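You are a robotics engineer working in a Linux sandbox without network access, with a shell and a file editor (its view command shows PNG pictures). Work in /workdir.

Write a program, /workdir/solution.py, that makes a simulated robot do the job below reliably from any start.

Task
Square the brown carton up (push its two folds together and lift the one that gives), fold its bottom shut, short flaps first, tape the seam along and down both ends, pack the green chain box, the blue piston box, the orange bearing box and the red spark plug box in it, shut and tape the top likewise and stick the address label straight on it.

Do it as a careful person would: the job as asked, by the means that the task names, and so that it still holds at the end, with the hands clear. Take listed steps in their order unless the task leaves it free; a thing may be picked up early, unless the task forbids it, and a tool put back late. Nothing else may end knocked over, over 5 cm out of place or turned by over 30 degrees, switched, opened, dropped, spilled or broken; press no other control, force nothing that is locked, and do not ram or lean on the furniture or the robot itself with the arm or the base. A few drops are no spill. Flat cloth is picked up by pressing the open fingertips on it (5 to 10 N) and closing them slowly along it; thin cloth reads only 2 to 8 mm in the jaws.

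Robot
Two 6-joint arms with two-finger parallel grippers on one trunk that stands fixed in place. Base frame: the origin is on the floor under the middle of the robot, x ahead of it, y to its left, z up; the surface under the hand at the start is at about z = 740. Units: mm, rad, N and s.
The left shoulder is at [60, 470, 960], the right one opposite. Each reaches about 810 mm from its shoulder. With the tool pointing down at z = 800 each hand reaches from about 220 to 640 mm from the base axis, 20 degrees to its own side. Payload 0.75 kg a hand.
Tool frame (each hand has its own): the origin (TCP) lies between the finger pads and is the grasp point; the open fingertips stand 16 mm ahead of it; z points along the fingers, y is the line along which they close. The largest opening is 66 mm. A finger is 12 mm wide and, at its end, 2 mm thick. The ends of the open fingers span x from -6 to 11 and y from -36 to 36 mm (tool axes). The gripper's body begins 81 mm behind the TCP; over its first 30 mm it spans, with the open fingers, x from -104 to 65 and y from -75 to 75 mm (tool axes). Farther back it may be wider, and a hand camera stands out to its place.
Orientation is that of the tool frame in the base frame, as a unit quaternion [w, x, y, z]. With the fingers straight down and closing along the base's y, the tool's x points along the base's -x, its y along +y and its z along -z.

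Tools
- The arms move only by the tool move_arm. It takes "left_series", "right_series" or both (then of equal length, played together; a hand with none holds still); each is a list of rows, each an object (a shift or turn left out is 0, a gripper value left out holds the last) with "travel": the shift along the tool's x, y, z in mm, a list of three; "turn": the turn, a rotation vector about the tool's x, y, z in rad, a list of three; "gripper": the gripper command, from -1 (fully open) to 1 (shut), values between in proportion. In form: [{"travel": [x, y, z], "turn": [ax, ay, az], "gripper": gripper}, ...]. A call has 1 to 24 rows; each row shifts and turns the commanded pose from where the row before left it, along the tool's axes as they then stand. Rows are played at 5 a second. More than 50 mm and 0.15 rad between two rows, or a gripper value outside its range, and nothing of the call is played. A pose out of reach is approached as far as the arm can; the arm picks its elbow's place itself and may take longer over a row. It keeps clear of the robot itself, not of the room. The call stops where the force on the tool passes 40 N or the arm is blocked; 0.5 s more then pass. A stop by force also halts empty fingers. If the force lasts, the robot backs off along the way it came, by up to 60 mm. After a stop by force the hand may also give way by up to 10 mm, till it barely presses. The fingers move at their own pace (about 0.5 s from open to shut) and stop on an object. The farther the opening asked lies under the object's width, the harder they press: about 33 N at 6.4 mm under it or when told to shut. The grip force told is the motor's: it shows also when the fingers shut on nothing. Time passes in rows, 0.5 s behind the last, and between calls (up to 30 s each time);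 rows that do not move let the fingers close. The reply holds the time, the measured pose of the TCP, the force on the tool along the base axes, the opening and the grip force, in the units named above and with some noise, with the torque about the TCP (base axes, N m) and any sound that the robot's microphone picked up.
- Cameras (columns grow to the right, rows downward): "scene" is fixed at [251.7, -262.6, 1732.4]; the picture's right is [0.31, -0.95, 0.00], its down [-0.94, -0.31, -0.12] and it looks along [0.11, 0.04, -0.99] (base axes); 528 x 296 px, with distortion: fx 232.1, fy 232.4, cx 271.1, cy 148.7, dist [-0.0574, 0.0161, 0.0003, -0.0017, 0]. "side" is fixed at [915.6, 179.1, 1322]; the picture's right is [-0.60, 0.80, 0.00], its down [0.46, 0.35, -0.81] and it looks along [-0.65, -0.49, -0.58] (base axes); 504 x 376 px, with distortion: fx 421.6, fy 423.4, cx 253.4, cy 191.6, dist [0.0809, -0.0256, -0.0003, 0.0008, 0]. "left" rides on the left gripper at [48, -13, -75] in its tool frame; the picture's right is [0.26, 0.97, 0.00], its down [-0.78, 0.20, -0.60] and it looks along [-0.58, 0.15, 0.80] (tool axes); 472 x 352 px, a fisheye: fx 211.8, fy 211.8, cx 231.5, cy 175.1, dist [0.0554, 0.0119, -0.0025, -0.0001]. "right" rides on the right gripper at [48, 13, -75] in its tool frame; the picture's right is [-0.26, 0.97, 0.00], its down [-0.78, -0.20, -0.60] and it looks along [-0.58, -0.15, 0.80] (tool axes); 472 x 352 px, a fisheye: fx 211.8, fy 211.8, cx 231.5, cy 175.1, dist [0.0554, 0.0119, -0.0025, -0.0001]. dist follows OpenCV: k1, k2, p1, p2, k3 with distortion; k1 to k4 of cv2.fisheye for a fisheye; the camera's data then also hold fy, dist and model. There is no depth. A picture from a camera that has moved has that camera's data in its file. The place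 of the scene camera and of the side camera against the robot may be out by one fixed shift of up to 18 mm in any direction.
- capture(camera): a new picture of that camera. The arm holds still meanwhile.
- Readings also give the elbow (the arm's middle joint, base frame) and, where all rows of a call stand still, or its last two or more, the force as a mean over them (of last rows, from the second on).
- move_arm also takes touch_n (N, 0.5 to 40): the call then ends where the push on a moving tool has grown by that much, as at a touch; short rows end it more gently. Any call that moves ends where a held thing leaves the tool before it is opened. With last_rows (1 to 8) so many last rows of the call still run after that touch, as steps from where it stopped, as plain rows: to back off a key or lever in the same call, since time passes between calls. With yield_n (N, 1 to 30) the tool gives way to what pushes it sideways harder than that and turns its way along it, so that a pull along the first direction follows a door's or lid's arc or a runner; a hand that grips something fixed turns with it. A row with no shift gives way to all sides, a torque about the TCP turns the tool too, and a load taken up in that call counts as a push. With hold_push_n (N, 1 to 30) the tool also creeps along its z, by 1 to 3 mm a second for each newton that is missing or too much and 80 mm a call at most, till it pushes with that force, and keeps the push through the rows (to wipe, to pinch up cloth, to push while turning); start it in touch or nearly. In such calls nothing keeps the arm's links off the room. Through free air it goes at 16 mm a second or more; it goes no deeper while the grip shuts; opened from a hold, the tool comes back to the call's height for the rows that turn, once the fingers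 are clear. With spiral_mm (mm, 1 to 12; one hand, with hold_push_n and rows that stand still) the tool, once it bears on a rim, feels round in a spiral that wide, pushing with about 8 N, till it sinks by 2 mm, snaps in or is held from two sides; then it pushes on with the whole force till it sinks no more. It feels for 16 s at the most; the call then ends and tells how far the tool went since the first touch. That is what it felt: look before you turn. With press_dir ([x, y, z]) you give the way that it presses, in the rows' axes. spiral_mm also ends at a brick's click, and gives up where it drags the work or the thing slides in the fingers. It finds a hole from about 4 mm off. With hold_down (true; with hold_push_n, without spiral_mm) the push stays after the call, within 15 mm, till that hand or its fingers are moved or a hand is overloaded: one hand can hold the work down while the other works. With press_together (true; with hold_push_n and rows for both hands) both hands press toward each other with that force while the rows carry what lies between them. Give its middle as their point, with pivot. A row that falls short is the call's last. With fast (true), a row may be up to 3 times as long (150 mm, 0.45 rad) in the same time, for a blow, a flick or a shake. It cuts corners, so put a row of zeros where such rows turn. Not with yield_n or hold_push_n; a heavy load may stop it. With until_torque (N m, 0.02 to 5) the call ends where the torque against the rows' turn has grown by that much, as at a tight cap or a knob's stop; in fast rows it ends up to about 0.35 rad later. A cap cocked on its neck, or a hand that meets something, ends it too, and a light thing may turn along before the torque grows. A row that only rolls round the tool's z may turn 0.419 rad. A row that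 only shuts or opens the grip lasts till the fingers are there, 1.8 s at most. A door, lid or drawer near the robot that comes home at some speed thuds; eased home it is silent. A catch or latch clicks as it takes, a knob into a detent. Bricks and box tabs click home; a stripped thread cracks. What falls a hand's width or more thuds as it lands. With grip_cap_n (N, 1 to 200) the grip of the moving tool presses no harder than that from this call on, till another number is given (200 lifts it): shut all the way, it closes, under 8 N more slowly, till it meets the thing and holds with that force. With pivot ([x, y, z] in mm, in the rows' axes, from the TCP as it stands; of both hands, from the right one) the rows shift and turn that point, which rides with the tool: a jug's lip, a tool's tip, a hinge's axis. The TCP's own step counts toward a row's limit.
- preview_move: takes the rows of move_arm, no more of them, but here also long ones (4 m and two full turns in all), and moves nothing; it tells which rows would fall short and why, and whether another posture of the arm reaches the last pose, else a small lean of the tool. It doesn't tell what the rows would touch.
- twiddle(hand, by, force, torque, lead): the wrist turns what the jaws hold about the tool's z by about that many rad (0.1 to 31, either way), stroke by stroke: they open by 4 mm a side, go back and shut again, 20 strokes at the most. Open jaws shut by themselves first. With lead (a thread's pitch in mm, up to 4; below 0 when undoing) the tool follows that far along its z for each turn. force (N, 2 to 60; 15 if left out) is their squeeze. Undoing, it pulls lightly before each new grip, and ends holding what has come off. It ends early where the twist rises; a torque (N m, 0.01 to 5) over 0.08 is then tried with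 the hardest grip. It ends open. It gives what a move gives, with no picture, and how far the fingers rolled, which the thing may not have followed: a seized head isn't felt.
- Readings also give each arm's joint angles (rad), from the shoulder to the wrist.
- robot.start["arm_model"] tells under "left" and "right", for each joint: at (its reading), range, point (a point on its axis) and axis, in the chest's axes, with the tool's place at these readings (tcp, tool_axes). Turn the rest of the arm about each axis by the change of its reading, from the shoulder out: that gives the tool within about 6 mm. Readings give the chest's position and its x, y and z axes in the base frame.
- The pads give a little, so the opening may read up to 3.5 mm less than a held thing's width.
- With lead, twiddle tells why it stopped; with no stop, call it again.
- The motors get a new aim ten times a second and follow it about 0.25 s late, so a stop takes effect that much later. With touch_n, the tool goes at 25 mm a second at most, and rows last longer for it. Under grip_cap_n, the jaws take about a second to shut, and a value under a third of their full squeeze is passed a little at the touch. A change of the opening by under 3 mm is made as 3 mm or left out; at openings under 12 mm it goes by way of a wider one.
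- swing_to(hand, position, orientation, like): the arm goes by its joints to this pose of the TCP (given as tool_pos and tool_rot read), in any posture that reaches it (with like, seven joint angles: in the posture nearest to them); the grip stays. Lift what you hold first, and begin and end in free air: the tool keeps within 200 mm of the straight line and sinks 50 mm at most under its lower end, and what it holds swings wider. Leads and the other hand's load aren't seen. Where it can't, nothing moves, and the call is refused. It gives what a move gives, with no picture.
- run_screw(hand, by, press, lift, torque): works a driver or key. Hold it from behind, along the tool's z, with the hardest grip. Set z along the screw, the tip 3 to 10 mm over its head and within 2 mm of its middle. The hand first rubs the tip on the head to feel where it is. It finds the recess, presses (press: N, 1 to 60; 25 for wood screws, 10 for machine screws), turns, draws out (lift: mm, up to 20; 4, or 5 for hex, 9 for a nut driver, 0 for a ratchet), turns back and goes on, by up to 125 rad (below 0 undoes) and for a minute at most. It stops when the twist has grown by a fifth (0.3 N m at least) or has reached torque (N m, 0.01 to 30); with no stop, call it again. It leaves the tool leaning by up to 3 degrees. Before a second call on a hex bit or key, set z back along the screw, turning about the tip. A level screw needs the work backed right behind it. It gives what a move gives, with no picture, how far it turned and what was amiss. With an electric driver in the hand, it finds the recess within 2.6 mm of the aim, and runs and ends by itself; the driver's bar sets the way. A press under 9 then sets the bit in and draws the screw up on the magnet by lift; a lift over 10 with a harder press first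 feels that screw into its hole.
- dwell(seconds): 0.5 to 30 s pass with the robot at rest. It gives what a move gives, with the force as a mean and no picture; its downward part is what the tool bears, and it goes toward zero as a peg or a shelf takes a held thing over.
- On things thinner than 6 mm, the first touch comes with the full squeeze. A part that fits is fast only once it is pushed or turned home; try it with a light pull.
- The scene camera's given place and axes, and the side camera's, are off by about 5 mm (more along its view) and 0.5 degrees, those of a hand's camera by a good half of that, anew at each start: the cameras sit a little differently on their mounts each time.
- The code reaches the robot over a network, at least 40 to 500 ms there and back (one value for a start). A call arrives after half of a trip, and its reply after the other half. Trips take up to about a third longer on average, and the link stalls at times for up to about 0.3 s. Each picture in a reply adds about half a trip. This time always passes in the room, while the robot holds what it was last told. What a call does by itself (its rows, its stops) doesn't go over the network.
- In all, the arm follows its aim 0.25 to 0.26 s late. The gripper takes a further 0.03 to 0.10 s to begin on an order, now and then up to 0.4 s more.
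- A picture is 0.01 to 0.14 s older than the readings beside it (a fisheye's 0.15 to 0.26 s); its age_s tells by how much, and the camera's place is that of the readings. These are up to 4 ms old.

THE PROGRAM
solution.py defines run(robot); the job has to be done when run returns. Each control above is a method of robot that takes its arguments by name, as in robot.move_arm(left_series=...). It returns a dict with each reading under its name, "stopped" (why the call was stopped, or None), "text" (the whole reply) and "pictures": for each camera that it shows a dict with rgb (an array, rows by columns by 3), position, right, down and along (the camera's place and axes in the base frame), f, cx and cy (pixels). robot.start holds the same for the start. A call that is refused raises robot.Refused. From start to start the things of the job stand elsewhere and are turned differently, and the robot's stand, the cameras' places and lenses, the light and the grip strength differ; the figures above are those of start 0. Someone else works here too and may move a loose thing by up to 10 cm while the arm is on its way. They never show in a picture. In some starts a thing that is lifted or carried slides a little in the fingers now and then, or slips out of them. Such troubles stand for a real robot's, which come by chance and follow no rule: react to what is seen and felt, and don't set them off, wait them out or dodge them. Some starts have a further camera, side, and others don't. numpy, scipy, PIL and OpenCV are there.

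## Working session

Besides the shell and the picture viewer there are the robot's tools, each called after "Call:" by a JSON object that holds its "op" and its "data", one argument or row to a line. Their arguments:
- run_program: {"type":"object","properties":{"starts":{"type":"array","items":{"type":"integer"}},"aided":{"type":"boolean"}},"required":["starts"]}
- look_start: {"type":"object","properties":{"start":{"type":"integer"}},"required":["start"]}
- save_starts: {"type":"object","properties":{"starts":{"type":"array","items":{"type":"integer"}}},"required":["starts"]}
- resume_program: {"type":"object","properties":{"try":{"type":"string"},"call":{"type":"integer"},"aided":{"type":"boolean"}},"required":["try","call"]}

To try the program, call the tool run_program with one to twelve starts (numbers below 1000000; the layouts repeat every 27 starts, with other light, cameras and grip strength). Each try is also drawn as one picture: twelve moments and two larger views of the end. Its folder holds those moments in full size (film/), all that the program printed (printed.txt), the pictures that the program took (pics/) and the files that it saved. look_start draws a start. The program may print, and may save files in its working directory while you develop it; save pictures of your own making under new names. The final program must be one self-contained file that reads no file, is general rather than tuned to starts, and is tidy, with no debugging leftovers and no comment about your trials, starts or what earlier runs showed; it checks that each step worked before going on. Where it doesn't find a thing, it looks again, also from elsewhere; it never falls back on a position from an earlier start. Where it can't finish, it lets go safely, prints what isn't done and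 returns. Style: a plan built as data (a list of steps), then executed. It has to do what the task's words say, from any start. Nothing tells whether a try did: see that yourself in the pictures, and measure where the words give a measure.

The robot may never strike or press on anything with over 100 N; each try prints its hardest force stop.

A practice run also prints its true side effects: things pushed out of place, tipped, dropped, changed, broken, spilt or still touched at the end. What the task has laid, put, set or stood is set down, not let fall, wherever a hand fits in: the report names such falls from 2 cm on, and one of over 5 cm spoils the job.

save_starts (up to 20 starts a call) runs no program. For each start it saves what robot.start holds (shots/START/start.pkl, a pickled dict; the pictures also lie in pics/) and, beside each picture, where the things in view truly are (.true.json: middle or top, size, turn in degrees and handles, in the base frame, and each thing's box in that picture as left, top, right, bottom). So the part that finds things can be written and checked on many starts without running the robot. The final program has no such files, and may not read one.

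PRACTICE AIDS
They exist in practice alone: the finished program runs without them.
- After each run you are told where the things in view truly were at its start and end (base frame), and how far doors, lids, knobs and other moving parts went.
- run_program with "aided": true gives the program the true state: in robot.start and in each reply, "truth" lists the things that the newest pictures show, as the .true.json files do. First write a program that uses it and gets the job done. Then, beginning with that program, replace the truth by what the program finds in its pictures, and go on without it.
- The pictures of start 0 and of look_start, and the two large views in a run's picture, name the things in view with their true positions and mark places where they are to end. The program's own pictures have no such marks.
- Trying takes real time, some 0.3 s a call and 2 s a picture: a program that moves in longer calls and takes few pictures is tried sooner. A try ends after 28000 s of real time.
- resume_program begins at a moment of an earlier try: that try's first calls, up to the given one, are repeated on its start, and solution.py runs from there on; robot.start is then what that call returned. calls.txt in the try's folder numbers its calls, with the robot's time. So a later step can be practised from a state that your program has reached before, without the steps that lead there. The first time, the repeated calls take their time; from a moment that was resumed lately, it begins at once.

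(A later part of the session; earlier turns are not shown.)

```bash
cd /workdir; sed -n 318,578p dev/src/7_steps.py
```

```text
    arm, carton = bench.right, bench.carton
    if carton.stands:
        return
    flat = carton.pose @ inverse(lying(pose(), carton.shear).pose)
    hook, rise, lift = hooking(flat, carton.shear)
    bench.travel({arm: shift(hook[0], 15 * Z), bench.left: bench.resting(bench.left)}, OPEN)
    bench.move({arm: hook + rise}, step=13)
    bench.grip({arm: 0})
    bench.move({arm: lift[0]}, step=16)
    require(1 < arm.width < 5, "the hand did not get the flap")
    across = SHORT * heading(carton.shear)
    T = first_stand(bench) @ pose((LONG / 2 + 4, 0, 222) + across, axes(-Z, x=X))
    bench.coming = Carton(first_stand(bench) @ pose(LONG / 2 * X + across / 2), carton.shear + 3)
    bench.move({arm: [lift[1], shift(T, 50 * Z), shift(T, 15 * Z)]}, step=20)
    bench.move({arm: shift(T, -4 * Z)}, step=6)
    require(1 < arm.width < 5, "the flap slipped out of the hand")
    release(bench, arm, 40)
    bench.slide({arm: 70 * Z}, step=18, settle=0)
    bench.locate(bench.coming)


def overfold_walls(bench):
    """Holds the long flaps, and bends the carton past square so that its creases stay square."""
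    left, right = bench.arms
    carton = bench.carton
    corner = carton.pose @ pose(-LONG / 2 * X - SHORT / 2 * heading(carton.shear))

    def hands(shear, rise):
        points = [(45, 0, 0), (LONG - 45, 0, 0) + SHORT * heading(shear)]
        return {arm: corner @ pose(point + (224 + rise) * Z, axes(leaning(side * X, 35), x=-side * X))
                for arm, point, side in zip(bench.arms, np.array(points), (-1, 1))}

    def course(*stages):
        return {arm: [hands(*stage)[arm] for stage in stages] for arm in bench.arms}
    bench.travel(hands(carton.shear, 60), 44)
    bench.move(hands(carton.shear, 0))
    bench.grip({left: 0, right: 0})
    require(all(1 < arm.width < 6 for arm in bench.arms), "the hands did not get the flaps")
    bench.coming = Carton(corner @ pose((LONG / 2, SHORT / 2, 0)), 85)
    bench.move(course((carton.shear, 50), *[(shear, 50) for shear in (60, 75, 90, 105, 120, 135, 151)]), step=18)
    require(all(1 < arm.width < 6 for arm in bench.arms), "a flap slipped out of the hand")
    bench.move(course(*[(shear, 50) for shear in (140, 125, 110, 90)], (90, 0)), step=16)
    bench.grip({left: 30, right: 30})
    bench.slide({left: 55 * Z, right: 55 * Z}, step=18, settle=0)
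    bench.locate(bench.coming)
    require(bench.carton.shear > 75, "the carton sprang back")


def carry_to_station(bench):
    """Takes the open carton by a long flap and sets it at the work place, unless it stands there."""
    arm, carton = bench.right, bench.carton.facing(bench.station[:3, 0])
    target, lift = replace(carton, pose=bench.station), 20 if carton.rim == ON_FLAPS else 3
    far, turn = apart(carton.pose, target.pose)
    if max(far / 15, turn / 0.1) < 1 + bench.retry or min(carton.long) > 80:
        return

    def course(i, sense):
        grasp = pose(R=rx(-carton.flaps[i])) @ pose(51 * Z, axes(-Z, x=sense * X))
        start, end = carton.hinges()[i] @ grasp, target.hinges()[i] @ grasp
        carrying = [shift(between(start, end, k), lift * Z) for k in (0, 0.5, 1)]
        return [back(start, 60), start, *carrying, end, back(end, 65)]
    way = best([course(i, sense) for i in (2, 0) for sense in (-1, 1)],
               lambda way: ease(arm, way, bench.solids(bench.carton)), what="carry the carton")
    bench.travel({arm: way[0], bench.left: bench.resting(bench.left)}, 40)
    bench.move({arm: way[1]})
    bench.grip({arm: 0})
    require(1 < arm.width < 6, "the hand did not get the flap")
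    bench.move({arm: way[2:-1]}, step=14)
    bench.grip({arm: 30})
    bench.move({arm: way[-1]}, step=18, settle=0)
    bench.locate(target)


# ---------------------------------------------------------------- steps: folding flaps

# A stroke folds the long or the short flaps. Shut fingers push with their edge; open jaws straddle the flap and
# push with a pad, which does not slide on the card. The hands lean outward, swung by an angle each. The rows
# give the flap's angle, the fingertip's distance from the hinge and from the flap's outer face, the tilts of the
# left and the right hand, and the force on the flap.
Stroke = namedtuple("Stroke", "long jaws swings start fold leave")
SPREADING = Stroke(True, 0, (32, 0), (0, 100, -40, 42, 20, 0),
                   [(0, 50, -36, 40, 20, 0), (-20, 52, -18, 38, 20, -3), (-40, 52, -8, 32, 20, -5),
                    (-60, 52, -4, 30, 20, -7), (-78, 52, -2, 30, 20, -7)],
                   [(-60, 52, -4, 30, 20, 0), (-40, 52, -8, 32, 20, 0), (-20, 55, -22, 38, 20, 0),
                    (0, 100, -20, 42, 20, 0)])
CREASING = Stroke(False, 32, (0, -45), (0, 100, 22, 30, 27, 0),
                  [(0, 64, 22, 30, 27, 0), (0, 54, 6, 30, 27, 0), (15, 54, 3, 30, 27, 4), (35, 54, 3, 30, 27, 4),
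                   (60, 54, 3, 30, 27, 4), (78, 54, 3, 30, 27, 4)],
                  [(45, 54, 8, 30, 27, 0), (15, 70, 10, 30, 27, 0), (0, 100, 14, 30, 27, 0)])
TUCKING = Stroke(False, 0, (0, -55), (0, 100, 14, 30, 27, 0),
                 [(25, 56, 14, 30, 36, 0), (50, 54, 6, 25, 32, 2), (75, 50, 4, 20, 19, 6), (100, 46, 2, 15, 6, 6),
                  (120, 46, 2, 12, 0, 6), (140, 48, 2, 10, 0, 7), (165, 48, 2, 5, 0, 9)],
                 [(140, 48, 6, 10, 0, 0), (120, 46, 6, 12, 0, 0), (100, 46, 6, 15, 0, 0), (75, 50, 8, 20, 12, 0),
                  (20, 110, 0, 25, 20, 0)])
SHUTTING = Stroke(True, -44, (45, 45), (-37, 105, 15, 50, 50, 0),
                  [(-37, 54, 15, 50, 50, 0), (-35, 54, 3, 50, 50, 0), (-20, 54, 3, 50, 50, 2), (0, 55, 3, 50, 50, 3),
                   (25, 55, 3, 50, 50, 5), (50, 54, 3, 50, 50, 6), (70, 51, 3, 50, 50, 8), (90, 47, 2, 50, 50, 9)],
                  [(60, 50, 8, 50, 50, 0), (35, 54, 14, 50, 50, 0), (10, 100, 14, 50, 50, 0)])


def fold(bench, stroke):
    """Folds two opposite flaps at once, one with each hand, so that their forces cancel."""
    hinges = bench.carton.hinges()[0 if stroke.long else 1::2]

    def aim(i, angle, reach, gap, left_tilt, right_tilt, force):
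        flap, inward = hinges[i] @ pose(R=rx(-angle)), hinges[i][:3, 1]
        facing = {"y": np.sign(stroke.jaws) * inward} if stroke.jaws else {"x": inward}
        fingers = (leaning(rz(stroke.swings[i]) @ -inward, (left_tilt, right_tilt)[i] + more)
                   for more in (0, 3, 6, 10, 15, 20))
        poses = (tip(apply(flap, (0, -gap, reach)), z, **facing) @ pose(stroke.jaws / 2 * Y) for z in fingers)
        return Aim(best(poses, lambda T: ease(bench.arms[i], T, FIXTURES), 8, "fold the flaps"), force * flap[:3, 1])

    def ways(rows):
        return {arm: [aim(i, *row) for row in rows] for i, arm in enumerate(bench.arms)}
    bench.travel(ways([stroke.start]), abs(stroke.jaws))
    bench.move(ways(stroke.fold), step=11)
    bench.move(ways(stroke.leave), step=16, settle=0)


def spread_long_flaps(bench):
    carton = bench.carton
    if max(carton.long) > -26:
        fold(bench, SPREADING)
        bench.locate(carton.folded(long=-42), carton)
    require(max(bench.carton.long) < -20, "the long flaps did not stay open")


def fold_short_flaps(bench):
    carton = replace(bench.carton, shear=88)
    if min(carton.short) < 40:
        fold(bench, CREASING)
    fold(bench, TUCKING)
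    bench.locate(carton.folded(short=89), carton)
    require(bench.carton.shear > 76, "the carton went out of square")
    require(min(bench.carton.short) > 76, "the short flaps did not stay down")


def fold_long_flaps(bench):
    carton = replace(bench.carton, shear=90)
    start, *rows = [(max(angle, min(*carton.long, 10)), *rest) for angle, *rest in (SHUTTING.start, *SHUTTING.fold)]
    fold(bench, SHUTTING._replace(start=start, fold=rows))
    bench.locate(carton.folded(long=47), carton)
    require(min(bench.carton.long) > 30, "the long flaps did not fold over")


# ---------------------------------------------------------------- steps: taping

GUN_GRASP = pose((-52, -18, 29), axes(-Z, x=X))
GUN_HANGING = pose((-65.4, -20.3, 25.3), ry(-50) @ axes(-Z, x=X))  # the tool, once the handle rests on the palm
ROLLER = np.array([141.5, -50.5, 29])

# The roller's course: its place along the seam and over the rim, the gun's slope, and the push along and upward.
HOVER = [(-128, 28, -12, 0, 0)]
FAR_END = [[(-135, -33, -12, 0, 0), (-116, -33, -12, 0, 0), (-96, -29, -12, 6, 1)], [(-96, 8, -12, 6, 2)]]
FAR_CORNER = [(-100, 24, -12, 4, 2), (-106, 40, -12, 0, 1), (-96, 40, -10, 0, 0)]
SEAM = [(-96, 19, -10, 0, -7), (-58, 18, -3, 2, -7), (-18, 18, 0, 2, -7), (25, 18, 0, 2, -7)]
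NEAR_CORNER = [[(55, 18, 10, 1, -7), (86, 18, 25, 0, -7)], [(86, 17, 50, 0, -7), (86, 16, 72, 0, -8)],
               [(110, 16, 74, 0, -7)]]
NEAR_END = [[(128, 14, 76, 0, 0), (128, 7, 76, 0, 0)], [(118, 7, 76, 0, 0), (106, 10, 76, -5, 0)],
            [(105, -8, 76, -6, 0), (105, -28, 74, -6, 0)]]
CUTTING = [[(110, -30, 55, -5, 0), (116, -32, 35, -4, 0), (130, -32, 25, 0, 0)],
           [(170, -20, 25, 0, 0), (185, 70, 20, 0, 0)]]
SKEW = -3.5  # the roller meets the near end with its edge on the holding hand's side, so as not to turn the carton


def take_gun(bench):
    """Lifts the gun in a light grip, so that it swings nose down until its handle rests on the palm."""
    arm, gun = bench.right, bench.gun

    def room(grasp):
        return ease(arm, [back(gun.pose @ grasp, distance) for distance in (280, 130, 0)], FIXTURES, OPEN)
    grasps = [GUN_GRASP @ pose(R=rz(twist)) for twist in (0, -4, 4, -8, 8, -12, 12)]
    grasp = approach(bench, arm, gun, lambda: best(grasps, room, 7, "take the tape gun"), 130)
    T = gun.pose @ grasp
    bench.move({arm: [back(T, 50), T]}, step=14)
    bench.grip({arm: 0}, grip_cap_n=12)
    require(17 < arm.width < 26, "the hand did not get the tape gun")
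    bench.gun_place = gun.pose if bench.gun_place is None else bench.gun_place
    held = inverse(GUN_HANGING)
    bench.held[arm] = gun
    arm.load = Load(filling(gun.solids(held)), 3.5, apply(held, (20, -5, 29)), apply(held, ROLLER))
    bench.slide({arm: 280 * Z}, step=15, settle=3)
    bench.grip({arm: 0}, grip_cap_n=200)
    require(17 < arm.width < 26, "the tape gun slipped out of the hand")


def rolling(arm, carton, rows):
    """The aims of the hand that holds the gun, for rows of the roller's course."""
    aims = []
    for x, z, slope, along, upward in rows:
        R = axes(carton.across, x=-Z * cos(slope) - carton.along * sin(slope)) @ GUN_HANGING[:3, :3]
        aims.append(Aim(pose(carton.point(x, 0, z) - R @ arm.load.nose, R), along * carton.along + upward * Z))
    return aims


def roll_pressing(bench, track, rows):
    """Rolls on along the seam. If the hand sinks, the roller sits higher than was thought, and it is sent lower."""
    arm = bench.right
    for _ in range(4):
        bench.move({arm: rolling(arm, track, rows)}, step=8)
        if arm.miss[2] > -7.5:
            return
        arm.load = arm.load._replace(nose=arm.load.nose - (arm.miss[2] + 3) * arm.at[2, :3])
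    raise Trouble("the roller does not come to press on the seam")


def seam_in(view, carton):
    """The shut carton, shifted and turned onto the seam that a view from its end shows, bare or under tape."""
    poses = [carton.pose @ pose(y * Y, rz(turn)) for y, turn in product(np.arange(-16, 17), np.arange(-9, 9.5, 0.5))]

    def along(kind, y):
        line = [(x, y, carton.rim + 6) for x in range(-70, 96, 5)]
        return sample(view.looks(kind), view.project(np.array([apply(T, line) for T in poses]))).mean(1)
    band = along("orange", -21) + along("orange", 21) - along("orange", -27) - along("orange", 27)
    return replace(carton, pose=poses[(along("crack", 0) + band / 2).argmax()])


def steer(bench):
    """The left hand's camera sees the seam and the roller: returns the track that brings the one over the other."""
    view, arm = bench.rig.look(bench.left), bench.right
    if apply(inverse(bench.carton.pose) @ arm.at, arm.load.nose)[0] < -75:
        bench.carton = seam_in(view, bench.carton)
    carton = bench.carton
    x, y, z = apply(inverse(carton.pose) @ arm.at, arm.load.nose)
    sides = np.arange(-70, 71)
    grid = apply(carton.pose, [[(x, side, z + rise) for side in sides] for rise in range(-4, 24, 2)])
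    band = np.r_[-np.ones(12), np.ones(47), -np.ones(12)] / 47
    scores = np.convolve(sample(view.looks("orange"), view.project(grid)).mean(0), band, "same")
    print('      steer x%.0f z%.0f model %.0f seen %.0f k%.2f seam'%(x,z-carton.rim,y,sides[scores.argmax()],scores.max()),carton.pose[:2,3].round(1),round(bearing(carton.along),1))
    require(scores.max() > 0.25, "the tape gun's roller is not to be seen")
    return replace(carton, pose=shift(carton.pose, (y - sides[scores.argmax()]) * carton.across))


def roll_down(bench, track):
    """Rolls round the near corner and down that end; again a little aside if the tape is not heard to unreel."""
    arm, sounds = bench.right, bench.rig.sounds
    askew = np.degrees(apply(inverse(bench.carton.pose), track.pose[:3, 3])[1] / norm(arm.load.nose))
    for side in (0, 10, -10):
        course = replace(track, pose=track.pose @ about((105, 0, 0), rz(SKEW - askew)) @ pose(side * Y))
        for leg in NEAR_END if side else NEAR_CORNER + NEAR_END:
            sounds.clear()
            bench.move({arm: rolling(arm, course, leg)}, step=8)
        if "rip" in sounds:
            break
    for leg in CUTTING:
        bench.move({arm: rolling(arm, course, leg)}, step=12)


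def tape_seam(bench):
    """Runs the tape up the far end, along the seam and down the near end, while the left hand holds the carton."""
    left, right = bench.arms
    carton, sounds = bench.carton, bench.rig.sounds

    def on_seam(x, z, force=0):
        return Aim(tip(carton.point(x, 0, z), leaning(carton.along, 42), x=carton.along), -force * Z)

    def aside(toward):
        return [Aim(tip(carton.point(-30, y, z), leaning(toward, 50), x=-toward), -force * Z)
                for y, z, force in ((-80, 50, 0), (-50, 30, 0), (-50, 6, 0), (-50, 6, 18))]
    pressing = best([aside(rz(swing) @ -carton.across) for swing in (25, 32, 39, 46, 53)],
                    lambda way: ease(left, way, FIXTURES), what="hold the carton")
```

```bash
cd /workdir; cat dev/src/2_arm.py; cat dev/src/8_plan.py
```

```text
# ---------------------------------------------------------------- the arms

LOW = np.array([-3.054, -1.815, 0.035, -3.054, 0.10, -3.054])
HIGH = np.array([3.054, 1.2217, 3.1067, 3.054, 2.199, 3.054])
FLANGE = np.array([[0, 0, 1.0], [0, 1, 0], [-1, 0, 0]])
UPPER_ARM, FOREARM, HAND = np.array([60, 0, 300.0]), 300.0, 200.0
STICKING = np.array([5.0, 11.5, 10.0, 4.0, 2.5, 5.0]) / 1000  # rad by which a moving joint trails
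GIVE = np.array([13.0, 4.0, 3.7, 12.0, 4.5, 12.0]) / 1e6  # rad per N mm
OPEN = 66.0

# The hand as balls in the tool frame; a finger's y is counted from its pad.
FINGER = np.array([(x, r, z, r) for z, r, xs in ((12, 3, (-1, 6)), (0, 4, (-3, 9)), (-16, 6, (-4, 12)),
                                                 (-38, 9, (-5, 16)), (-60, 12, (-6, 20))) for x in xs], float)
PALM = np.array([(x, y, -93, 13) for x in (-17, 17) for y in (-62, -31, 0, 31, 62)]
                + [(46, 0, -82, 19), (-82, 0, -110, 24), (-50, 0, -120, 24),
                   (0, 0, -130, 38), (0, 0, -165, 36), (0, 0, -200, 36)], float)
TIPS = 2 * len(FINGER)

Aim = namedtuple("Aim", "pose push", defaults=[NONE])
Load = namedtuple("Load", "balls weight centre nose", defaults=[np.zeros((0, 4)), 0.0, NONE, NONE])


class Arm:
    """One arm's kinematics and state. Joint angles are true ones: the reading plus the zero error."""

    def __init__(self, name, start):
        self.name = name
        self.side = 1 if name == "right" else -1
        self.shoulder = np.array([60, -470 * self.side, 960.0])
        self.zero = np.zeros(6)
        self.load = Load()
        self.softness, self.lessons = np.array([0.35, 0.7]), [(0.01, 0, 0.0035), (0, 0.01, 0.007)]
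        self.read(start)
        self.opening = self.width
        self.mount = inverse(self.told) @ camera_pose(start["pictures"][name])
        self.blind = np.zeros(np.shape(start["pictures"][name]["rgb"])[:2], bool)
        self.table_tones = NONE
        self.emptied = False  # whether what it held has left the fingers
        self.lost = False  # whether its commanded pose is in doubt
        self.restart()

    def read(self, reply):
        w, *v = reply[self.name + "_tool_rot"]
        self.told = pose(reply[self.name + "_tool_pos"], Rotation.from_quat([*v, w]).as_matrix())
        self.reading = np.delete(np.array(reply[self.name + "_joint angles"], float), 2)
        self.width = reply[self.name + "_grip_width"]

    def restart(self):
        """Takes the measured pose as the commanded one, as the robot does after a stop."""
        self.command, self.order, self.aim = self.told, self.reading, self.reading + self.zero
        self.sense, self.push = np.zeros(6), NONE

    def regain(self):
        """Works the commanded pose out from where the arm has come to rest in free air."""
        self.aim, self.lost = self.reading + self.zero, False
        self.order = self.order_for(self.aim, self.sense, NONE)
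        self.command = self.forward(self.order)

    @property
    def goal(self):
        return self.forward(self.aim)

    @property
    def at(self):
        return self.forward(self.reading + self.zero)

    @property
    def miss(self):
        """By how much the tool is off its goal."""
        return self.at[:3, 3] - self.goal[:3, 3]

    def chain(self, q):
        """The tool's pose, and a point on and the direction of each joint's axis."""
        s, a = self.side, np.degrees(q)
        waist = rz(s * a[0])
        elbow = self.shoulder + waist @ ry(a[1]) @ UPPER_ARM
        forearm = waist @ ry(a[1] + a[2] - 90)
        wrist = elbow + FOREARM * forearm[:, 0]
        rolled = forearm @ rx(s * a[3])
        hand = rolled @ ry(a[4]) @ rx(s * a[5])
        points = [self.shoulder, self.shoulder, elbow, wrist, wrist, wrist]
        directions = [s * Z, waist[:, 1], waist[:, 1], s * forearm[:, 0], rolled[:, 1], s * hand[:, 0]]
        return pose(wrist + HAND * hand[:, 0], hand @ FLANGE), points, directions

    def forward(self, q):
        return self.chain(q)[0]

    def solve(self, T):
        """The joint angles for a tool pose, elbow up and wrist bent down; None if there are none."""
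        w = T[:3, 3] - HAND * T[:3, 2] - self.shoulder
        d, upper, s = norm(w), norm(UPPER_ARM), self.side
        if not 120 < d < upper + FOREARM - 2:
            return None
        waist, rise = np.arctan2(w[1], w[0]), np.arcsin(w[2] / d)
        up = rise + np.arccos((upper ** 2 + d * d - FOREARM ** 2) / (2 * upper * d))
        fore = rise - np.arccos((FOREARM ** 2 + d * d - upper ** 2) / (2 * FOREARM * d))
        lift = np.arctan2(UPPER_ARM[2], UPPER_ARM[0]) - up
        M = (rz(np.degrees(waist)) @ ry(-np.degrees(fore))).T @ T[:3, :3] @ FLANGE.T
        q = np.array([s * waist, lift, np.pi / 2 - lift - fore, s * np.arctan2(M[1, 0], -M[2, 0]),
                      np.arccos(np.clip(M[0, 0], -1, 1)), s * np.arctan2(M[0, 1], M[0, 2])])
        return q if self.slack(q) > 0 else None

    def slack(self, q):
        """How far the joints are from their ends, in rad."""
        return min((q - self.zero - LOW).min(), (HIGH - q + self.zero).min())

    def yielding(self, q, sense, push):
        """By how much the joints fall short of their order at q: by sag, by friction, and under load and push."""
        T, points, directions = self.chain(q)
        R, load = T[:3, :3], self.load
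        upper, fore, hand = points[2] - points[1], points[3] - points[2], 100 * R[:, 2] - 12 * R[:, 0]
        weights = [NONE, 44 * upper + 44 * fore + 33 * hand, 30 * (fore + hand), 70 * hand, 56 * hand, 60 * hand]
        force = push + load.weight * Z
        torque = cross(R @ load.nose, push) + cross(R @ load.centre, load.weight * Z)
        sag = [cross(a, w)[2] / 1e6 for a, w in zip(directions, weights)]
        strain = [a @ (cross(T[:3, 3] - p, force) + torque) for p, a in zip(points, directions)]
        return np.array([sag, STICKING * sense, GIVE * strain])

    def order_for(self, q, sense, push):
        """What the soft joints must be told so that they come to rest at q."""
        return q - self.zero + [*self.softness, 1] @ self.yielding(q, sense, push)

    def learn(self):
        """Fits this arm's sag and friction anew, after a move through free air."""
        sag, friction, strain = self.yielding(self.aim, self.sense, self.push)
        self.lessons += list(zip(sag, friction, self.order - self.reading - strain))[:3]
        table = np.array(self.lessons)
        self.softness = np.linalg.lstsq(table[:, :2], table[:, 2], rcond=None)[0].clip(0, 1.3)

    def balls(self, q, opening=None, load=None):
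        """The arm as balls: the fingers first, then the rest of the hand, the links and the load."""
        T, points, _ = self.chain(q)
        finger = FINGER + [0, (self.opening if opening is None else opening) / 2, 0, 0]
        links = [(*(a + (b - a) * k), 30) for a, b, ks in ((points[3], points[2], np.linspace(0.15, 1, 6)),
                                                           (points[2], points[1], (0.2, 0.4, 0.6))) for k in ks]
        hand = np.vstack([finger, finger * [1, -1, 1, 1], PALM])
        return np.vstack([moved(T, hand), links, moved(T, (load or self.load).balls)])


def clearance(a, b):
    """The least distance between two sets of balls."""
    return (norm(a[:, None, :3] - b[None, :, :3]) - a[:, None, 3] - b[None, :, 3]).min()


def as_aims(way):
    way = way if isinstance(way, list) else [way]
    return [a if isinstance(a, Aim) else Aim(a) for a in way]


def subdivide(ways, step, turn):
    """Cuts the arms' ways, which are of equal length, into equally many short steps."""
    fine = {arm: way[:1] for arm, way in ways.items()}
    for i in range(1, len(next(iter(ways.values())))):
        legs = {arm: way[i - 1:i + 1] for arm, way in ways.items()}
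        rows = max(max(*np.divide(apart(a.pose, b.pose), (step, turn)), norm(a.push - b.push) / 4, 1)
                   for a, b in legs.values())
        rows = int(np.ceil(rows - 1e-6))
        for arm, (a, b) in legs.items():
            fine[arm] += [Aim(between(a.pose, b.pose, k), a.push + (b.push - a.push) * k)
                          for k in np.arange(1, rows + 1) / rows]
    return fine


class Rig:
    """Moves the two arms and takes pictures."""

    def __init__(self, robot):
        self.robot = robot
        self.left, self.right = self.arms = Arm("left", robot.start), Arm("right", robot.start)
        self.sounds = []

    def other(self, arm):
        return self.left if arm is self.right else self.right

    def take(self, reply):
        for arm in self.arms:
            arm.read(reply)
        for line in reply["text"].splitlines():
            if "heard:" in line:
                self.sounds += line.split("heard:")[1].replace(",", " ").split()
        return reply

    def play(self, paths, grips=None, settle=1, **options):
        """Takes the arms through lists of (joint angles, push); grips are openings in mm."""
        grips, tracks = grips or {}, {}
        length = max([len(path) for path in paths.values()], default=0) + settle
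        for arm in (a for a in self.arms if a in paths or a in grips):
            path = paths.get(arm) or [(arm.aim, arm.push)]
            q, sense = arm.aim, arm.sense
            tracks[arm] = [(q, sense, arm.push, arm.order, arm.command)]
            for following, push in path + path[-1:] * (length - len(path)):
                q, sense = following, np.clip(sense + (following - q) / 0.002, -1, 1)
                order = arm.order_for(q, sense, push)
                tracks[arm].append((q, sense, push, order, arm.forward(order)))
            arm.opening = grips.get(arm, arm.opening)
        i = 0
        while i < length:
            if any(np.greater(apart(t[i][4], t[i + 1][4]), (48, 0.145)).any() for t in tracks.values()):
                for arm, track in tracks.items():
                    middle = [(a + b) / 2 for a, b in zip(track[i][:4], track[i + 1][:4])]
                    track.insert(i + 1, (*middle, arm.forward(middle[3])))
                length += 1
            else:
                i += 1
        for first in range(0, length if tracks else 0, 24):
            self.send({arm: track[first:first + 25] for arm, track in tracks.items()}, grips, options)

    def send(self, tracks, grips, options):
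        series = {}
        for arm, track in tracks.items():
            grip = {"gripper": float(1 - 2 * grips[arm] / OPEN)} if arm in grips else {}
            steps = [inverse(a[4]) @ b[4] for a, b in zip(track, track[1:])]
            series[arm.name + "_series"] = [
                {"travel": d[:3, 3].tolist(), "turn": rotvec(d[:3, :3]).tolist(), **grip} for d in steps]
        reply = self.take(self.robot.move_arm(**series, **options))
        for arm, track in tracks.items():
            arm.aim, arm.sense, arm.push, arm.order, arm.command = track[-1]
        if reply["stopped"] or "out of reach" in reply["text"]:
            for arm in tracks:
                arm.restart()
                arm.lost = not reply["stopped"]
                arm.emptied |= "%s hand): the held thing left" % arm.name in reply["text"]
            raise Trouble("a move ended early (%s)" % (reply["stopped"] or "out of reach"))

    def move(self, ways, grips=None, step=12, turn=0.11, settle=1):
        """Takes the tools along straight lines through poses, or through aims that also push."""
        ways = {arm: [Aim(arm.goal, arm.push)] + as_aims(way) for arm, way in ways.items()}
        paths = {arm: [(arm.solve(a.pose), a.push) for a in way[1:]]
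                 for arm, way in subdivide(ways, step, turn).items()}
        for arm, path in paths.items():
            qs = [arm.aim] + [q for q, _ in path]
            if any(q is None for q in qs) or np.abs(np.diff(qs, axis=0)).max() > 1:
                raise Trouble("the %s arm cannot follow its way" % arm.name)
        self.play(paths, grips, settle)

    def grip(self, grips, **options):
        self.play({}, grips, settle=2, **options)
        for arm in grips:
            arm.opening, arm.emptied = arm.width, False

    def slide(self, offsets, **manner):
        """Shifts the tools and ends their push."""
        self.move({arm: shift(arm.goal, offset) for arm, offset in offsets.items()}, **manner)

    def look(self, arm):
        return View(self.robot.capture(camera=arm.name)["pictures"][arm.name], arm, self.other(arm))


# ---------------------------------------------------------------- the plan

# After a mishap in a step, the work is taken up again so many steps back. If a step fails for good, the work
# ends there, unless the later steps can do without it.
Step = namedtuple("Step", "what action arguments back vital", defaults=[(), 0, True])
TRIES = 4
ASIDE = (-25, -150, 0)


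def closing(side):
    return [Step("set the carton at the work place to shut its " + side, carry_to_station),
            Step("spread the %s long flaps" % side, spread_long_flaps, back=1),
            Step("fold the %s short flaps" % side, fold_short_flaps, back=2),
            Step("fold the %s long flaps" % side, fold_long_flaps),
            Step("have the carton in place to tape its " + side, carry_to_station),
            Step("take the tape gun for the " + side, take_gun),
            Step("tape the %s seam" % side, tape_seam, back=2),
            Step("put the tape gun back after the " + side, return_gun, vital=False),
            Step("inspect the %s tape" % side, inspect_tape, back=4, vital=False)]


PLAN = [Step("find the things", survey),
        Step("clear a place to work", clear_station),
        Step("bring the flat carton within reach", position_carton, back=1),
        Step("square the carton up", square_up, back=1),
        Step("stand it on its top flaps", stand_up),
        Step("bend it past square", overfold_walls),
        *closing("bottom"),
        Step("turn the carton upright", turn_over),
        Step("set the upright carton at the work place", carry_to_station),
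        Step("spread the long flaps for packing", spread_long_flaps, back=1),
        Step("push the carton aside", push_carton, [ASIDE]),
        Step("pack the orange bearing box", pack, ["orange bearing box", [0], 43, 13, 8]),
        Step("pack the blue piston box", pack, ["blue piston box", [180], -14, -6, 8]),
        Step("pack the green chain box", pack, ["green chain box", [90, 270], -3, 0, 50]),
        Step("pack the red spark plug box", pack, ["red spark plug box", [90, 270], -2, 0, 72]),
        Step("push the carton back", push_carton, [(0, 0, 0)], vital=False),
        *closing("top"),
        Step("take the address label", take_label),
        Step("stick the address label on", stick_label, back=1),
        Step("inspect the address label", inspect_label, vital=False),
        Step("take the hands clear", clear_hands)]

RECOVERY = [Step("back off", withdraw),
            Step("put down what the hands hold", empty_hands),
            Step("find the carton again", refind_carton)]


def attempt(bench, step):
    """Carries a step out, and tells whether it worked."""
    try:
        step.action(bench, *step.arguments)
    except (Trouble, bench.rig.robot.Refused) as trouble:
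        print("Could not %s: %s." % (step.what, trouble))
        return False
    return True


def execute(bench, plan):
    """Works through the plan, and returns the steps that are left undone."""
    number, failures, skipped = 0, Counter(), []
    while number < len(plan):
        step, bench.retry, bench.coming = plan[number], failures[number], None
        if attempt(bench, step):
            number += 1
            continue
        failures[number] += 1
        recovered = any(all(attempt(bench, remedy) for remedy in RECOVERY) for _ in range(TRIES))
        if recovered and failures[number] < TRIES:
            number = max(0, number - step.back)
        elif step.vital or bench.held:
            attempt(bench, plan[-1])
            break
        else:
            skipped.append(step)
            number += 1
    return skipped + plan[number:]


def run(robot):
    undone = execute(Bench(robot), PLAN)
    print("Not done: %s." % "; ".join(step.what for step in undone) if undone else "The carton is packed and labelled.")
```

Call:
{"op": "resume_program", "data": {
  "try": "076_start94",
  "call": 353,
  "aided": true
}}

```text
start 94: the program ran to its end; ended at 757 s after 39 calls; force stops 0; side effects: none; picture: runs/077_start94/film.png
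truly, at the start (base frame, mm): brown carton middle [347.0, -207.0, 742.0], turned -85.0 degrees; green chain box middle [271.0, 79.0, 751.0], turned -117.0 degrees; brown carton inside top [303.0, -210.0, 813.0], turned -85.0 degrees; blue piston box middle [479.0, -33.0, 761.0], turned -19.0 degrees; orange bearing box middle [372.0, 72.0, 750.0], turned 60.0 degrees; red spark plug box middle [246.0, -31.0, 752.0], turned -23.0 degrees; address label middle [551.0, 91.0, 815.0], turned -65.0 degrees; brown carton back top flap middle [445.0, -339.0, 751.0], turned to 0.0 degrees (shut 90.0, open 0.0); brown carton back wall middle [359.0, -346.0, 751.0], turned to 178.0 degrees (shut 90.0, open 0.0); brown carton front top flap middle [433.0, -199.0, 742.0], turned to 0.0 degrees (shut 90.0, open 0.0); brown carton left top flap middle [427.0, -170.0, 748.0], turned to 0.0 degrees (shut 90.0, open 0.0); brown carton left wall middle [344.0, -177.0, 748.0], turned to 2.0 degrees (shut 90.0, open 0.0); brown carton back bottom flap middle [273.0, -353.0, 751.0], turned to 0.0 degrees (shut 90.0, open 0.0); brown carton front bottom flap middle [261.0, -214.0, 742.0], turned to 0.0 degrees (shut 90.0, open 0.0); brown carton left bottom flap middle [262.0, -183.0, 748.0], turned to 0.0 degrees (shut 90.0, open 0.0); leaflet middle [702.0, -264.0, 873.0], turned -89.0 degrees
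truly, at the end (base frame, mm): brown carton middle [354.0, -174.0, 792.0], turned 150.0 degrees; green chain box middle [394.0, -111.0, 798.0], turned -120.0 degrees; red spark plug box middle [393.0, -112.0, 821.0], turned 60.0 degrees; address label middle [551.0, 91.0, 815.0], turned -65.0 degrees; brown carton back top flap middle [415.0, -62.0, 875.0], turned to 26.3 degrees (shut 90.0, open 0.0); brown carton front top flap middle [367.0, -151.0, 866.0], turned to 48.9 degrees (shut 90.0, open 0.0); brown carton right top flap middle [332.0, -77.0, 841.0], turned to 86.6 degrees (shut 90.0, open 0.0); brown carton left top flap middle [445.0, -145.0, 840.0], turned to 88.0 degrees (shut 90.0, open 0.0); brown carton right wall middle [300.0, -60.0, 792.0], turned to 88.3 degrees (shut 90.0, open 0.0); brown carton back wall middle [423.0, -48.0, 792.0], turned to 91.7 degrees (shut 90.0, open 0.0); brown carton left wall middle [476.0, -162.0, 792.0], turned to 88.3 degrees (shut 90.0, open 0.0); brown carton right bottom flap middle [332.0, -77.0, 745.0], turned to 89.7 degrees (shut 90.0, open 0.0); brown carton back bottom flap middle [405.0, -79.0, 742.0], turned to 90.0 degrees (shut 90.0, open 0.0); brown carton left bottom flap middle [445.0, -145.0, 745.0], turned to 89.7 degrees (shut 90.0, open 0.0); label feeder middle [575.0, 102.0, 777.0], turned -65.0 degrees; leaflet middle [702.0, -264.0, 873.0], turned -89.0 degrees
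truly, parts that move: brown carton back top flap turns from 90 (shut) to 0 (open) degrees: 0 at the start, -82.7 to 65.2 on the way, 26.3 at the end; brown carton back wall turns from 90 (shut) to 0 (open) degrees: 178 at the start, 45 to 178 on the way, 91.7 at the end; brown carton front top flap turns from 90 (shut) to 0 (open) degrees: 0 at the start, -78.7 to 90.4 on the way, 48.9 at the end; brown carton left top flap turns from 90 (shut) to 0 (open) degrees: 0 at the start, -1.4 to 160.7 on the way, 88 at the end; brown carton left wall turns from 90 (shut) to 0 (open) degrees: 2 at the start, 2 to 135 on the way, 88.3 at the end; brown carton back bottom flap turns from 90 (shut) to 0 (open) degrees: 0 at the start, -87.4 to 90.4 on the way, 90 at the end; brown carton front bottom flap turns from 90 (shut) to 0 (open) degrees: 0 at the start, -77.4 to 90.3 on the way, 90 at the end; brown carton left bottom flap turns from 90 (shut) to 0 (open) degrees: 0 at the start, -1.5 to 153.7 on the way, 89.7 at the end
```

```bash
cd /workdir; cat runs/077_start94/log.txt | cut -c1-260; cat dev/harness.py; ls runs/077_start94/pics | head -50
```

```text
resumed /workdir/runs/076_start94/keys.pkl fold the top short flaps 0.0000
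== fold the top long flaps (0 min)
#354 729s L [444  10 926] e[-1 -2 -2] w44.1 f14 R [ 325 -220  978] e[-1 -1 -2] w44.1 f4
#355 732s L [444  11 926] e[ 0 -1 -2] w44.1 f13 R [ 337 -223  927] e[ 1 -1 -1] w44.1 f5
#356 733s L [430 -15 888] e[1 0 1] w44.1 f11 R [ 353 -196  886] e[ 2 -1 -1] w44.1 f9
   T#357 pic0 BB:90 BT:-40 BW:92 FB:90 FT:-38 LT:87 LW:87 RT:83 RW:87 | carton [356, -168, 792] y151.0 t90 | inside [391, -106, 748] y151.0 tNone
#358 735s L [424 -24 893] e[ 0  0 -3] w44.1 f6 R [ 359 -188  894] e[ 3 -2 -1] w44.1 f10
   T#359 pic1 BB:90 BT:-39 BW:92 FB:90 FT:-35 LT:87 LW:87 RT:83 RW:87 | carton [356, -168, 792] y151.0 t90 | inside [391, -106, 748] y151.0 tNone
#360 736s L [419 -35 900] e[ 1  0 -3] p[-1 -2  1] w44.5 f8 R [ 365 -177  902] e[ 3 -2 -1] p[1 2 1] w44.1 f11
   T#361 pic2 BB:90 BT:-25 BW:92 FB:90 FT:-21 LT:87 LW:87 RT:83 RW:87 | carton [356, -168, 792] y151.0 t90 | inside [391, -106, 748] y151.0 tNone
#362 737s L [414 -42 904] e[ 0  1 -1] p[-1 -2  0] w44.5 f13 R [ 368 -170  903] e[ 1 -3 -2] p[1 2 0] w44.5 f12
   T#363 pic3 BB:90 BT:-14 BW:92 FB:90 FT:-13 LT:87 LW:87 RT:83 RW:87 | carton [355, -167, 792] y151.0 t90 | inside [391, -105, 748] y151.0 tNone
#364 738s L [408 -50 907] e[-1  1 -1] p[-1 -3  0] w44.5 f15 R [ 372 -162  906] e[ 1 -3 -2] p[1 3 0] w44.5 f12
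   T#365 pic4 BB:90 BT:-2 BW:92 FB:90 FT:-4 LT:87 LW:87 RT:83 RW:87 | carton [355, -167, 792] y151.0 t90 | inside [390, -105, 748] y151.0 tNone
#366 740s L [406 -58 907] e[2 4 0] p[-2 -3 -1] w44.5 f18 R [ 378 -152  906] e[ 1 -3  0] p[ 2  3 -1] w44.5 f13
   T#367 pic5 BB:90 BT:4 BW:92 FB:90 FT:10 LT:87 LW:87 RT:83 RW:87 | carton [355, -168, 792] y150.0 t90 | inside [391, -106, 748] y150.0 tNone
#368 741s L [407 -66 907] e[9 6 2] p[-2 -4 -2] w44.8 f19 R [ 383 -143  900] e[ 0 -4 -4] p[ 2  4 -2] w44.8 f14
   T#369 pic6 BB:90 BT:7 BW:92 FB:90 FT:31 LT:87 LW:87 RT:83 RW:87 | carton [351, -173, 792] y148.0 t90 | inside [389, -112, 748] y148.0 tNone
#370 742s L [408 -71 899] e[14  8  2] p[-2 -4 -3] w44.8 f20 R [ 387 -136  894] e[ 1 -6 -3] p[ 2  4 -3] w44.8 f16
   T#371 pic7 BB:90 BT:14 BW:91 FB:90 FT:43 LT:87 LW:88 RT:84 RW:88 | carton [351, -173, 792] y148.0 t90 | inside [389, -112, 748] y148.0 tNone
#372 744s L [405 -77 890] e[16 11  0] p[-2 -3 -5] w44.8 f15 R [ 392 -128  884] e[ 0 -6 -6] p[ 2  3 -5] w44.8 f16
   T#373 pic8 BB:90 BT:28 BW:91 FB:90 FT:59 LT:88 LW:88 RT:86 RW:88 | carton [351, -173, 792] y148.0 t90 | inside [389, -112, 748] y148.0 tNone
#375 745s L [401 -85 884] e[14  7  2] p[-2 -3 -6] w44.5 f14 R [ 395 -125  876] e[ 1 -6 -5] p[ 2  3 -6] w44.5 f16
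   T#376 pic10 BT:47 BW:91 FB:90 FT:70 LB:89 LT:88 LW:88 RT:88 RW:88 | carton [351, -173, 792] y148.0 t90 | inside [389, -112, 748] y148.0 tNone
#377 746s L [399 -88 881] e[14  7  8] p[-1 -2 -8] w44.1 f22 R [ 396 -124  869] e[ 1 -8 -4] p[ 1  2 -8] w41.8 f24
   T#378 pic11 BT:55 BW:91 FB:90 FT:79 LB:89 LT:89 LW:88 RT:88 RW:88 | carton [351, -173, 792] y148.0 t90 | inside [389, -112, 748] y148.0 tNone
#380 748s L [401 -89 876] e[16  6 12] p[-1 -1 -8] w43.7 f23 R [ 396 -128  859] e[  1 -12  -5] p[ 1  1 -8] w40.3 f20
   T#381 pic13 BT:65 BW:91 FB:90 FT:90 LB:89 LT:90 LW:88 RT:90 RW:88 | carton [355, -173, 792] y149.0 t90 | inside [392, -112, 748] y149.0 tNone
#382 749s L [401 -89 877] e[16  5 22] p[ 0  0 -9] w43.3 f38 R [ 397 -127  858] e[  2 -12   3] p[ 0  0 -9] w38.4 f31
   T#383 pic14 BT:65 BW:91 FB:90 FT:90 LB:89 LT:90 LW:88 RT:90 RW:88 | carton [355, -173, 792] y149.0 t90 | inside [392, -112, 748] y149.0 tNone
#387 752s L [403 -58 948] e[-2 -1 -6] w44.1 f7 R [ 374 -153  949] e[ 0  0 -5] w44.1 f6
#388 755s L [ 339  -12 1006] e[ 2  1 -6] w66.1 f6 R [ 351 -174 1025] e[ 2 -2 -2] w66.1 f9
   locate [ 389. -112.] y149 shear 92 flaps [26 83 49 89] k0.191 1.6s err [ 1. -1.] -0.7 sh1 fl[ 0 -4  0  1]
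!! TROUBLE Trouble('the long flaps did not fold over') ['fold_long_flaps:require(min(bench.carton.long) > 30, "the long fla']
   T#391 pic20 BB:90 BT:26 BW:91 FT:48 LB:89 LT:88 LW:88 RB:89 RT:86 RW:88 | carton [354, -174, 792] y150.0 t90



# ================= development harness =================
import pickle, time, traceback, os, glob, copy
np.set_printoptions(suppress=True,linewidth=200)
class Spy:
    def __init__(s, robot):
        s.robot=robot; s.start=robot.start; s.Refused=robot.Refused; s.n=0; s.pics=[]; s.truth={}; s.fresh={}; s.clock=robot.start.get('clock',0)
        s.f=open('log.txt','w'); s.t0=time.time(); s.rig=None; s.rec=[]; s.see(robot.start); s.last=robot.start; s.step=''
    def see(s,r):
        t=r.get('truth')
        if t:
            t=t['things'] if isinstance(t,dict) else t
            s.fresh={x['name']:x for x in t}; s.truth.update(s.fresh)
    def log(s,*a): print(*[np.round(x,1) if isinstance(x,(np.ndarray,float)) else x for x in a],file=s.f,flush=True)
    def capture(s,camera):
        r=s.robot.capture(camera=camera); s.n+=1; s.see(r)
        s.pics.append(dict(cam=camera,name='#%d'%s.n,pic=r['pictures'][camera],q={a.name:a.reading.copy() for a in s.rig.arms},w={a.name:a.width for a in s.rig.arms},truth=dict(s.fresh),n=s.n,step=s.step))
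        return r
    def __getattr__(s,k):
        def call(**kw):
            r=getattr(s.robot,k)(**kw); s.n+=1; s.clock=r.get('clock',s.clock); s.last=r; return r
        return call
    def report(s,arms):
        r=s.last; extra=[l for l in r['text'].split('\n') if not any(k in l for k in ['_tool_','_wrist_force','_ft_torque','_grip_width','_finger_force','_joint angles','_elbow','chest ','clock','joints allow','_mean force','stops so far'])]
        o=['%s %s e%s%s w%.1f f%.0f'%(a.name[0].upper(),apply(a.at,16*Z).round().astype(int),a.miss.round().astype(int),' p%s'%a.push.round().astype(int) if a.push.any() else '',a.width,norm(r[a.name+'_wrist_force'])) for a in arms]
        s.rec+=[(a.name,a.order.copy(),a.reading.copy(),a.sense.copy(),a.push.copy(),a.aim-a.zero,s.n) for a in arms]
        s.log('#%d %.0fs'%(s.n,s.clock),*o,*[e[:160] for e in extra])
    def state(s,cam=None):
        if cam: s.capture(cam)
        t=s.truth; ab=lambda k:''.join(w[0] for w in k.split()[2:] if w!='flap').upper()
        o=['%s:%d'%(ab(k),v['now']) for k,v in sorted(s.fresh.items()) if 'now' in v]
        for k in ('brown carton','brown carton inside','red tape gun'):
            if k in s.fresh and (k!='red tape gun' or 'gun' in s.step or 'tape' in s.step): o.append('| %s %s y%s t%s'%(k.split()[-1],[int(x) for x in t[k].get('centre',t[k].get('top'))],t[k].get('yaw'),t[k].get('tilt')))
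        for k in list(BOXES)+['address label']:
            if k in s.fresh and k in s.step: o.append('| %s %s y%s t%s'%(k.split()[0],[int(x) for x in t[k]['centre']],t[k].get('yaw'),t[k].get('tilt')))
        s.log('   T#%d pic%d'%(s.n,len(s.pics)-1),*o)
    def dump(s,**kw): pickle.dump(dict(pics=s.pics,rec=s.rec,**kw),open('dump.pkl','wb'))
_send=Rig.send
def _spied(self,tracks,grips,options):
    try: _send(self,tracks,grips,options)
    finally: self.robot.report(list(tracks))
Rig.send=_spied
TRUE={'tape gun':('red tape gun',0),'flat carton':('brown carton',0),'address label':('address label',90)}
SPY=[]
_find=Thing.find
def _found(self,views,reach=None,taken=()):
    ok=_find(self,views,reach,taken); s=SPY[0]; k,dy=TRUE.get(self.name,(self.name,0)); t=s.truth.get(k)
    e='' if not(ok and t) else 'err %s %.1f'%((self.place[:2]-t['centre'][:2]).round(1),wrap(self.turn-t['yaw']-dy,self.period or 360))
    if reach or not ok: s.log('   find',self.name,ok,'%.2f'%self.score,'' if not ok else '%s %.0f'%(self.place[:2].round(),self.turn),e)
    return ok
Thing.find=_found
_likeliest=likeliest
def likeliest(views,cartons):
    t0=time.process_time(); fit=_likeliest(views,cartons); c=fit.carton; s=SPY[0]; e=''
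    s.located.append((len(s.pics),len(views),[dict(vars(x)) for x in cartons],0,0))
    try:
        t=true_carton(s.truth,c); e='err %s %.1f sh%.0f fl%s'%((c.pose[:2,3]-t.pose[:2,3]).round(),wrap(bearing(c.along)-bearing(t.along),180),c.shear-t.shear,np.subtract(c.flaps,t.flaps).round().astype(int))
    except Exception: pass
    s.log('   locate %s y%.0f shear %.0f flaps %s k%.3f %.1fs'%(c.pose[:2,3].round(),bearing(c.along),c.shear,np.round(c.flaps).astype(int),fit.clarity,time.process_time()-t0),e)
    return fit

def roller_truth(spy,bench):
    spy.capture('scene'); g=spy.fresh.get('red tape gun'); w=spy.truth['brown carton']
    if not g: return spy.log('   gun unseen')
    arm=bench.right; G=arm.at@inverse(GUN_HANGING); c=np.array(g['centre']); h=np.array(g['handles'][0])
    def res(v):
        R=G[:3,:3]@Rotation.from_rotvec(v).as_matrix()
        return np.r_[h-c-R@[-93.5,-18,0],1.5*(np.degrees(np.arccos(abs(R[2,2])))-g['tilt']),v*12]
    v=least_squares(res,np.zeros(3)).x; R=G[:3,:3]@Rotation.from_rotvec(v).as_matrix()
    C=bench.carton; yaw=bearing(C.along); yaw+=wrap(w['yaw']-yaw,180); F=on_table(*w['centre'][:2],yaw)
    F=F@pose((0,72*np.sign(apply(inverse(F),C.pose[:3,3])[1]),C.rim))
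    f=lambda p:apply(inverse(F),p).round().astype(int)
    spy.log('      roller true',f(c+R@[141.5,-50.5,0]),'model',apply(inverse(C.pose@pose(C.rim*Z)),apply(arm.at,arm.load.nose)).round().astype(int),'aim',apply(inverse(C.pose@pose(C.rim*Z)),apply(arm.goal,arm.load.nose)).round().astype(int),'twist',np.degrees(v).round().astype(int),'carton',apply(inverse(C.pose),F[:3,3])[:2].round().astype(int),round(yaw-bearing(C.along)))
_move=Rig.move
def _traced(self,ways,*a,**k):
    _move(self,ways,*a,**k); spy=SPY[0]
    if TRACE and spy.step.startswith('tape') and self.right in ways and spy.truth: roller_truth(spy,spy.bench)
Rig.move=_traced
def tape_cover(views, carton):
    sides = np.arange(-40, 41, 2); out=[]
    for course,seeing in (([(-104, z) for z in range(0, -64, -4)],views[:1]), ([(x, 6) for x in range(-98, 99, 7)],views), ([(104, z) for z in range(0, -64, -4)],views[1:])):
        grid = np.array([[carton.point(x, y, z) for y in range(-16,17,2)] for x, z in course])
        c=np.max([sample(v.looks("orange"), v.project(grid)).mean(1) for v in seeing], 0)
        out.append(''.join(str(min(9,int(10*k))) for k in c))
    print('   cover',out[0][::-1],out[1],out[2])
def _enc(b,v):
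    if isinstance(v,Arm): return ('@arm',v.name)
    if isinstance(v,Thing): return ('@thing',v.name)
    if isinstance(v,Carton): return ('@carton',dict(vars(v)))
    if isinstance(v,Load): return ('@load',tuple(v))
    if isinstance(v,dict): return ('@dict',[(_enc(b,k),_enc(b,x)) for k,x in v.items()])
    if isinstance(v,list): return [_enc(b,x) for x in v]
    return v
def _carton(d):
    d=dict(d)
    if 'short' in d: d['flaps']=(d.pop('long'),d.pop('short'))*2
    return Carton(**d)
def true_carton(tr,g):
    w=tr['brown carton']; now=lambda k,d=None:tr.get('brown carton '+k,{}).get('now',d)
    shear=now('left wall',now('right wall')); shear=180-now('back wall',180-g.shear) if shear is None else shear
    if abs(g.pose[2,2])<0.5: return lying(on_table(*w['centre'][:2],w['yaw']),shear)
    up=w['centre'][2]<820; end=' top flap' if up else ' bottom flap'
    F=on_table(*w['centre'][:2],w['yaw'])
    if up: C=Carton(F@pose(-SHORT/2*heading(180-shear)),180-shear,ON_BOTTOM); names=['back','right','front','left']
    else: C=Carton(F@pose(SHORT/2*heading(shear)),shear,ON_FLAPS); names=['front','right','back','left']
    if C.along@g.along<0: C=replace(C,pose=C.pose@pose(R=rz(180))); names=names[2:]+names[:2]
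    return replace(C,flaps=tuple(now(n+end,a) for n,a in zip(names,g.flaps)))
def _things(b): return {t.name:t for t in (b.gun,b.label,b.flat,b.leaflet,*b.boxes.values())}
def _dec(b,v):
    if isinstance(v,list): return [_dec(b,x) for x in v]
    if isinstance(v,tuple) and v and isinstance(v[0],str):
        if v[0]=='@arm': return getattr(b,v[1])
        if v[0]=='@thing': return _things(b)[v[1]]
        if v[0]=='@carton': return _carton(v[1])
        if v[0]=='@load': return Load(*v[1])
        if v[0]=='@dict': return {_dec(b,k):_dec(b,x) for k,x in v[1]}
    return v
def snapshot(b):
    return dict(arms={a.name:{k:_enc(b,v) for k,v in vars(a).items()} for a in b.arms},things={k:t.pose for k,t in _things(b).items()},
        bench={k:_enc(b,v) for k,v in vars(b).items() if k not in ('rig','arms','left','right','move','slide','grip','gun','label','flat','leaflet','boxes') and not callable(v)})
def restore(b,d):
    for a in b.arms: vars(a).update({k:_dec(b,v) for k,v in d['arms'][a.name].items()})
    for k,t in _things(b).items(): t.pose=d['things'][k]
    vars(b).update({k:_dec(b,v) for k,v in d['bench'].items()})
    if b.gun_place is None and b.gun in b.held.values(): b.gun_place=b.gun.pose
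def key_of(r): return np.r_[r['clock'],r['left_joint angles'],r['right_joint angles']]
class Stop(Exception): pass
def print(*a,**k): __import__('builtins').print(*a,**(k or dict(file=SPY[0].f,flush=True)))
STOP=None; AGAIN=False; TRACE=False
def run(robot):
    spy=Spy(robot); SPY[:]=[spy]; spy.located=[]; first=0; snap=None; snaps=[]
    if robot.start['clock']>1:
        key=key_of(robot.start); c=[]
        for f in glob.glob('/workdir/runs/*/keys.pkl'):
            c+=[(np.abs((k-key)*np.r_[0.02,np.ones(14)]).max(),f,i) for i,k in enumerate(pickle.load(open(f,'rb')))]
        d,f,i=min(c); all_=pickle.load(open(f.replace('keys','snaps'),'rb')); snap=all_['snaps'][i]; spy.start=all_['start']
        spy.n=snap['n']; first=[s.what for s in PLAN].index(snap['done'])+1; spy.truth={**snap['truth'],**spy.truth}; spy.log('resumed',f,snap['done'],'%.4f'%d)
    start={k:v for k,v in spy.start.items()}
    bench=Bench(spy); spy.rig=bench.rig; spy.bench=bench
    if snap:
        restore(bench,snap['state'])
        if bench.held.get(bench.right) is bench.gun:
            held=inverse(GUN_HANGING); bench.right.load=Load(filling(bench.gun.solids(held)), 3.5, apply(held, (20, -5, 29)), apply(held, ROLLER))
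    def keep():
        pickle.dump(dict(start=start,snaps=snaps),open('snaps.pkl','wb')); pickle.dump([s['key'] for s in snaps],open('keys.pkl','wb'))
    def wrapped(step):
        def action(bench,*a):
            spy.step=step.what; spy.log('==',step.what,'(%.0f min)'%((time.time()-spy.t0)/60))
            try: step.action(bench,*a)
            except Exception as e:
                spy.log('!! TROUBLE',repr(e),[x.name+':'+x.line[:50] for x in traceback.extract_tb(e.__traceback__)][1:-1][:4]); spy.state('scene')
                if 'side' in start['pictures']: spy.capture('side')
                spy.bad=snapshot(bench)
                if not AGAIN or not isinstance(e,(Trouble,spy.Refused)): spy.log(traceback.format_exc()[-300:] if not isinstance(e,Trouble) else ''); raise Stop()
                raise
            spy.state('scene'); spy.dwell(seconds=0.5); snaps.append(dict(done=step.what,n=spy.n,key=key_of(spy.last),state=snapshot(bench),truth=dict(spy.truth))); keep()
            spy.log('   -> resume at',spy.n)
            if STOP and STOP in step.what: raise Stop()
        return step._replace(action=action)
    spy.bad=None
    try: execute(bench,[wrapped(s) for s in PLAN[first:]])
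    except Stop: pass
    except Exception: spy.log(traceback.format_exc()[-600:])
    spy.dump(start=start,located=spy.located,state=spy.bad or snapshot(bench))
404_scene.json
404_scene.png
406_scene.json
406_scene.png
408_scene.json
408_scene.png
410_scene.json
410_scene.png
412_scene.json
412_scene.png
414_scene.json
414_scene.png
416_scene.json
416_scene.png
418_scene.json
418_scene.png
420_scene.json
420_scene.png
421_side.json
421_side.png
423_scene.json
423_scene.png
425_scene.json
425_scene.png
426_side.json
426_side.png
428_scene.json
428_scene.png
430_scene.json
430_scene.png
431_side.json
431_side.png
432_left.json
432_left.png
433_right.json
433_right.png
436_right.json
436_right.png
437_left.json
437_left.png
438_scene.json
438_scene.png
439_side.json
439_side.png
```

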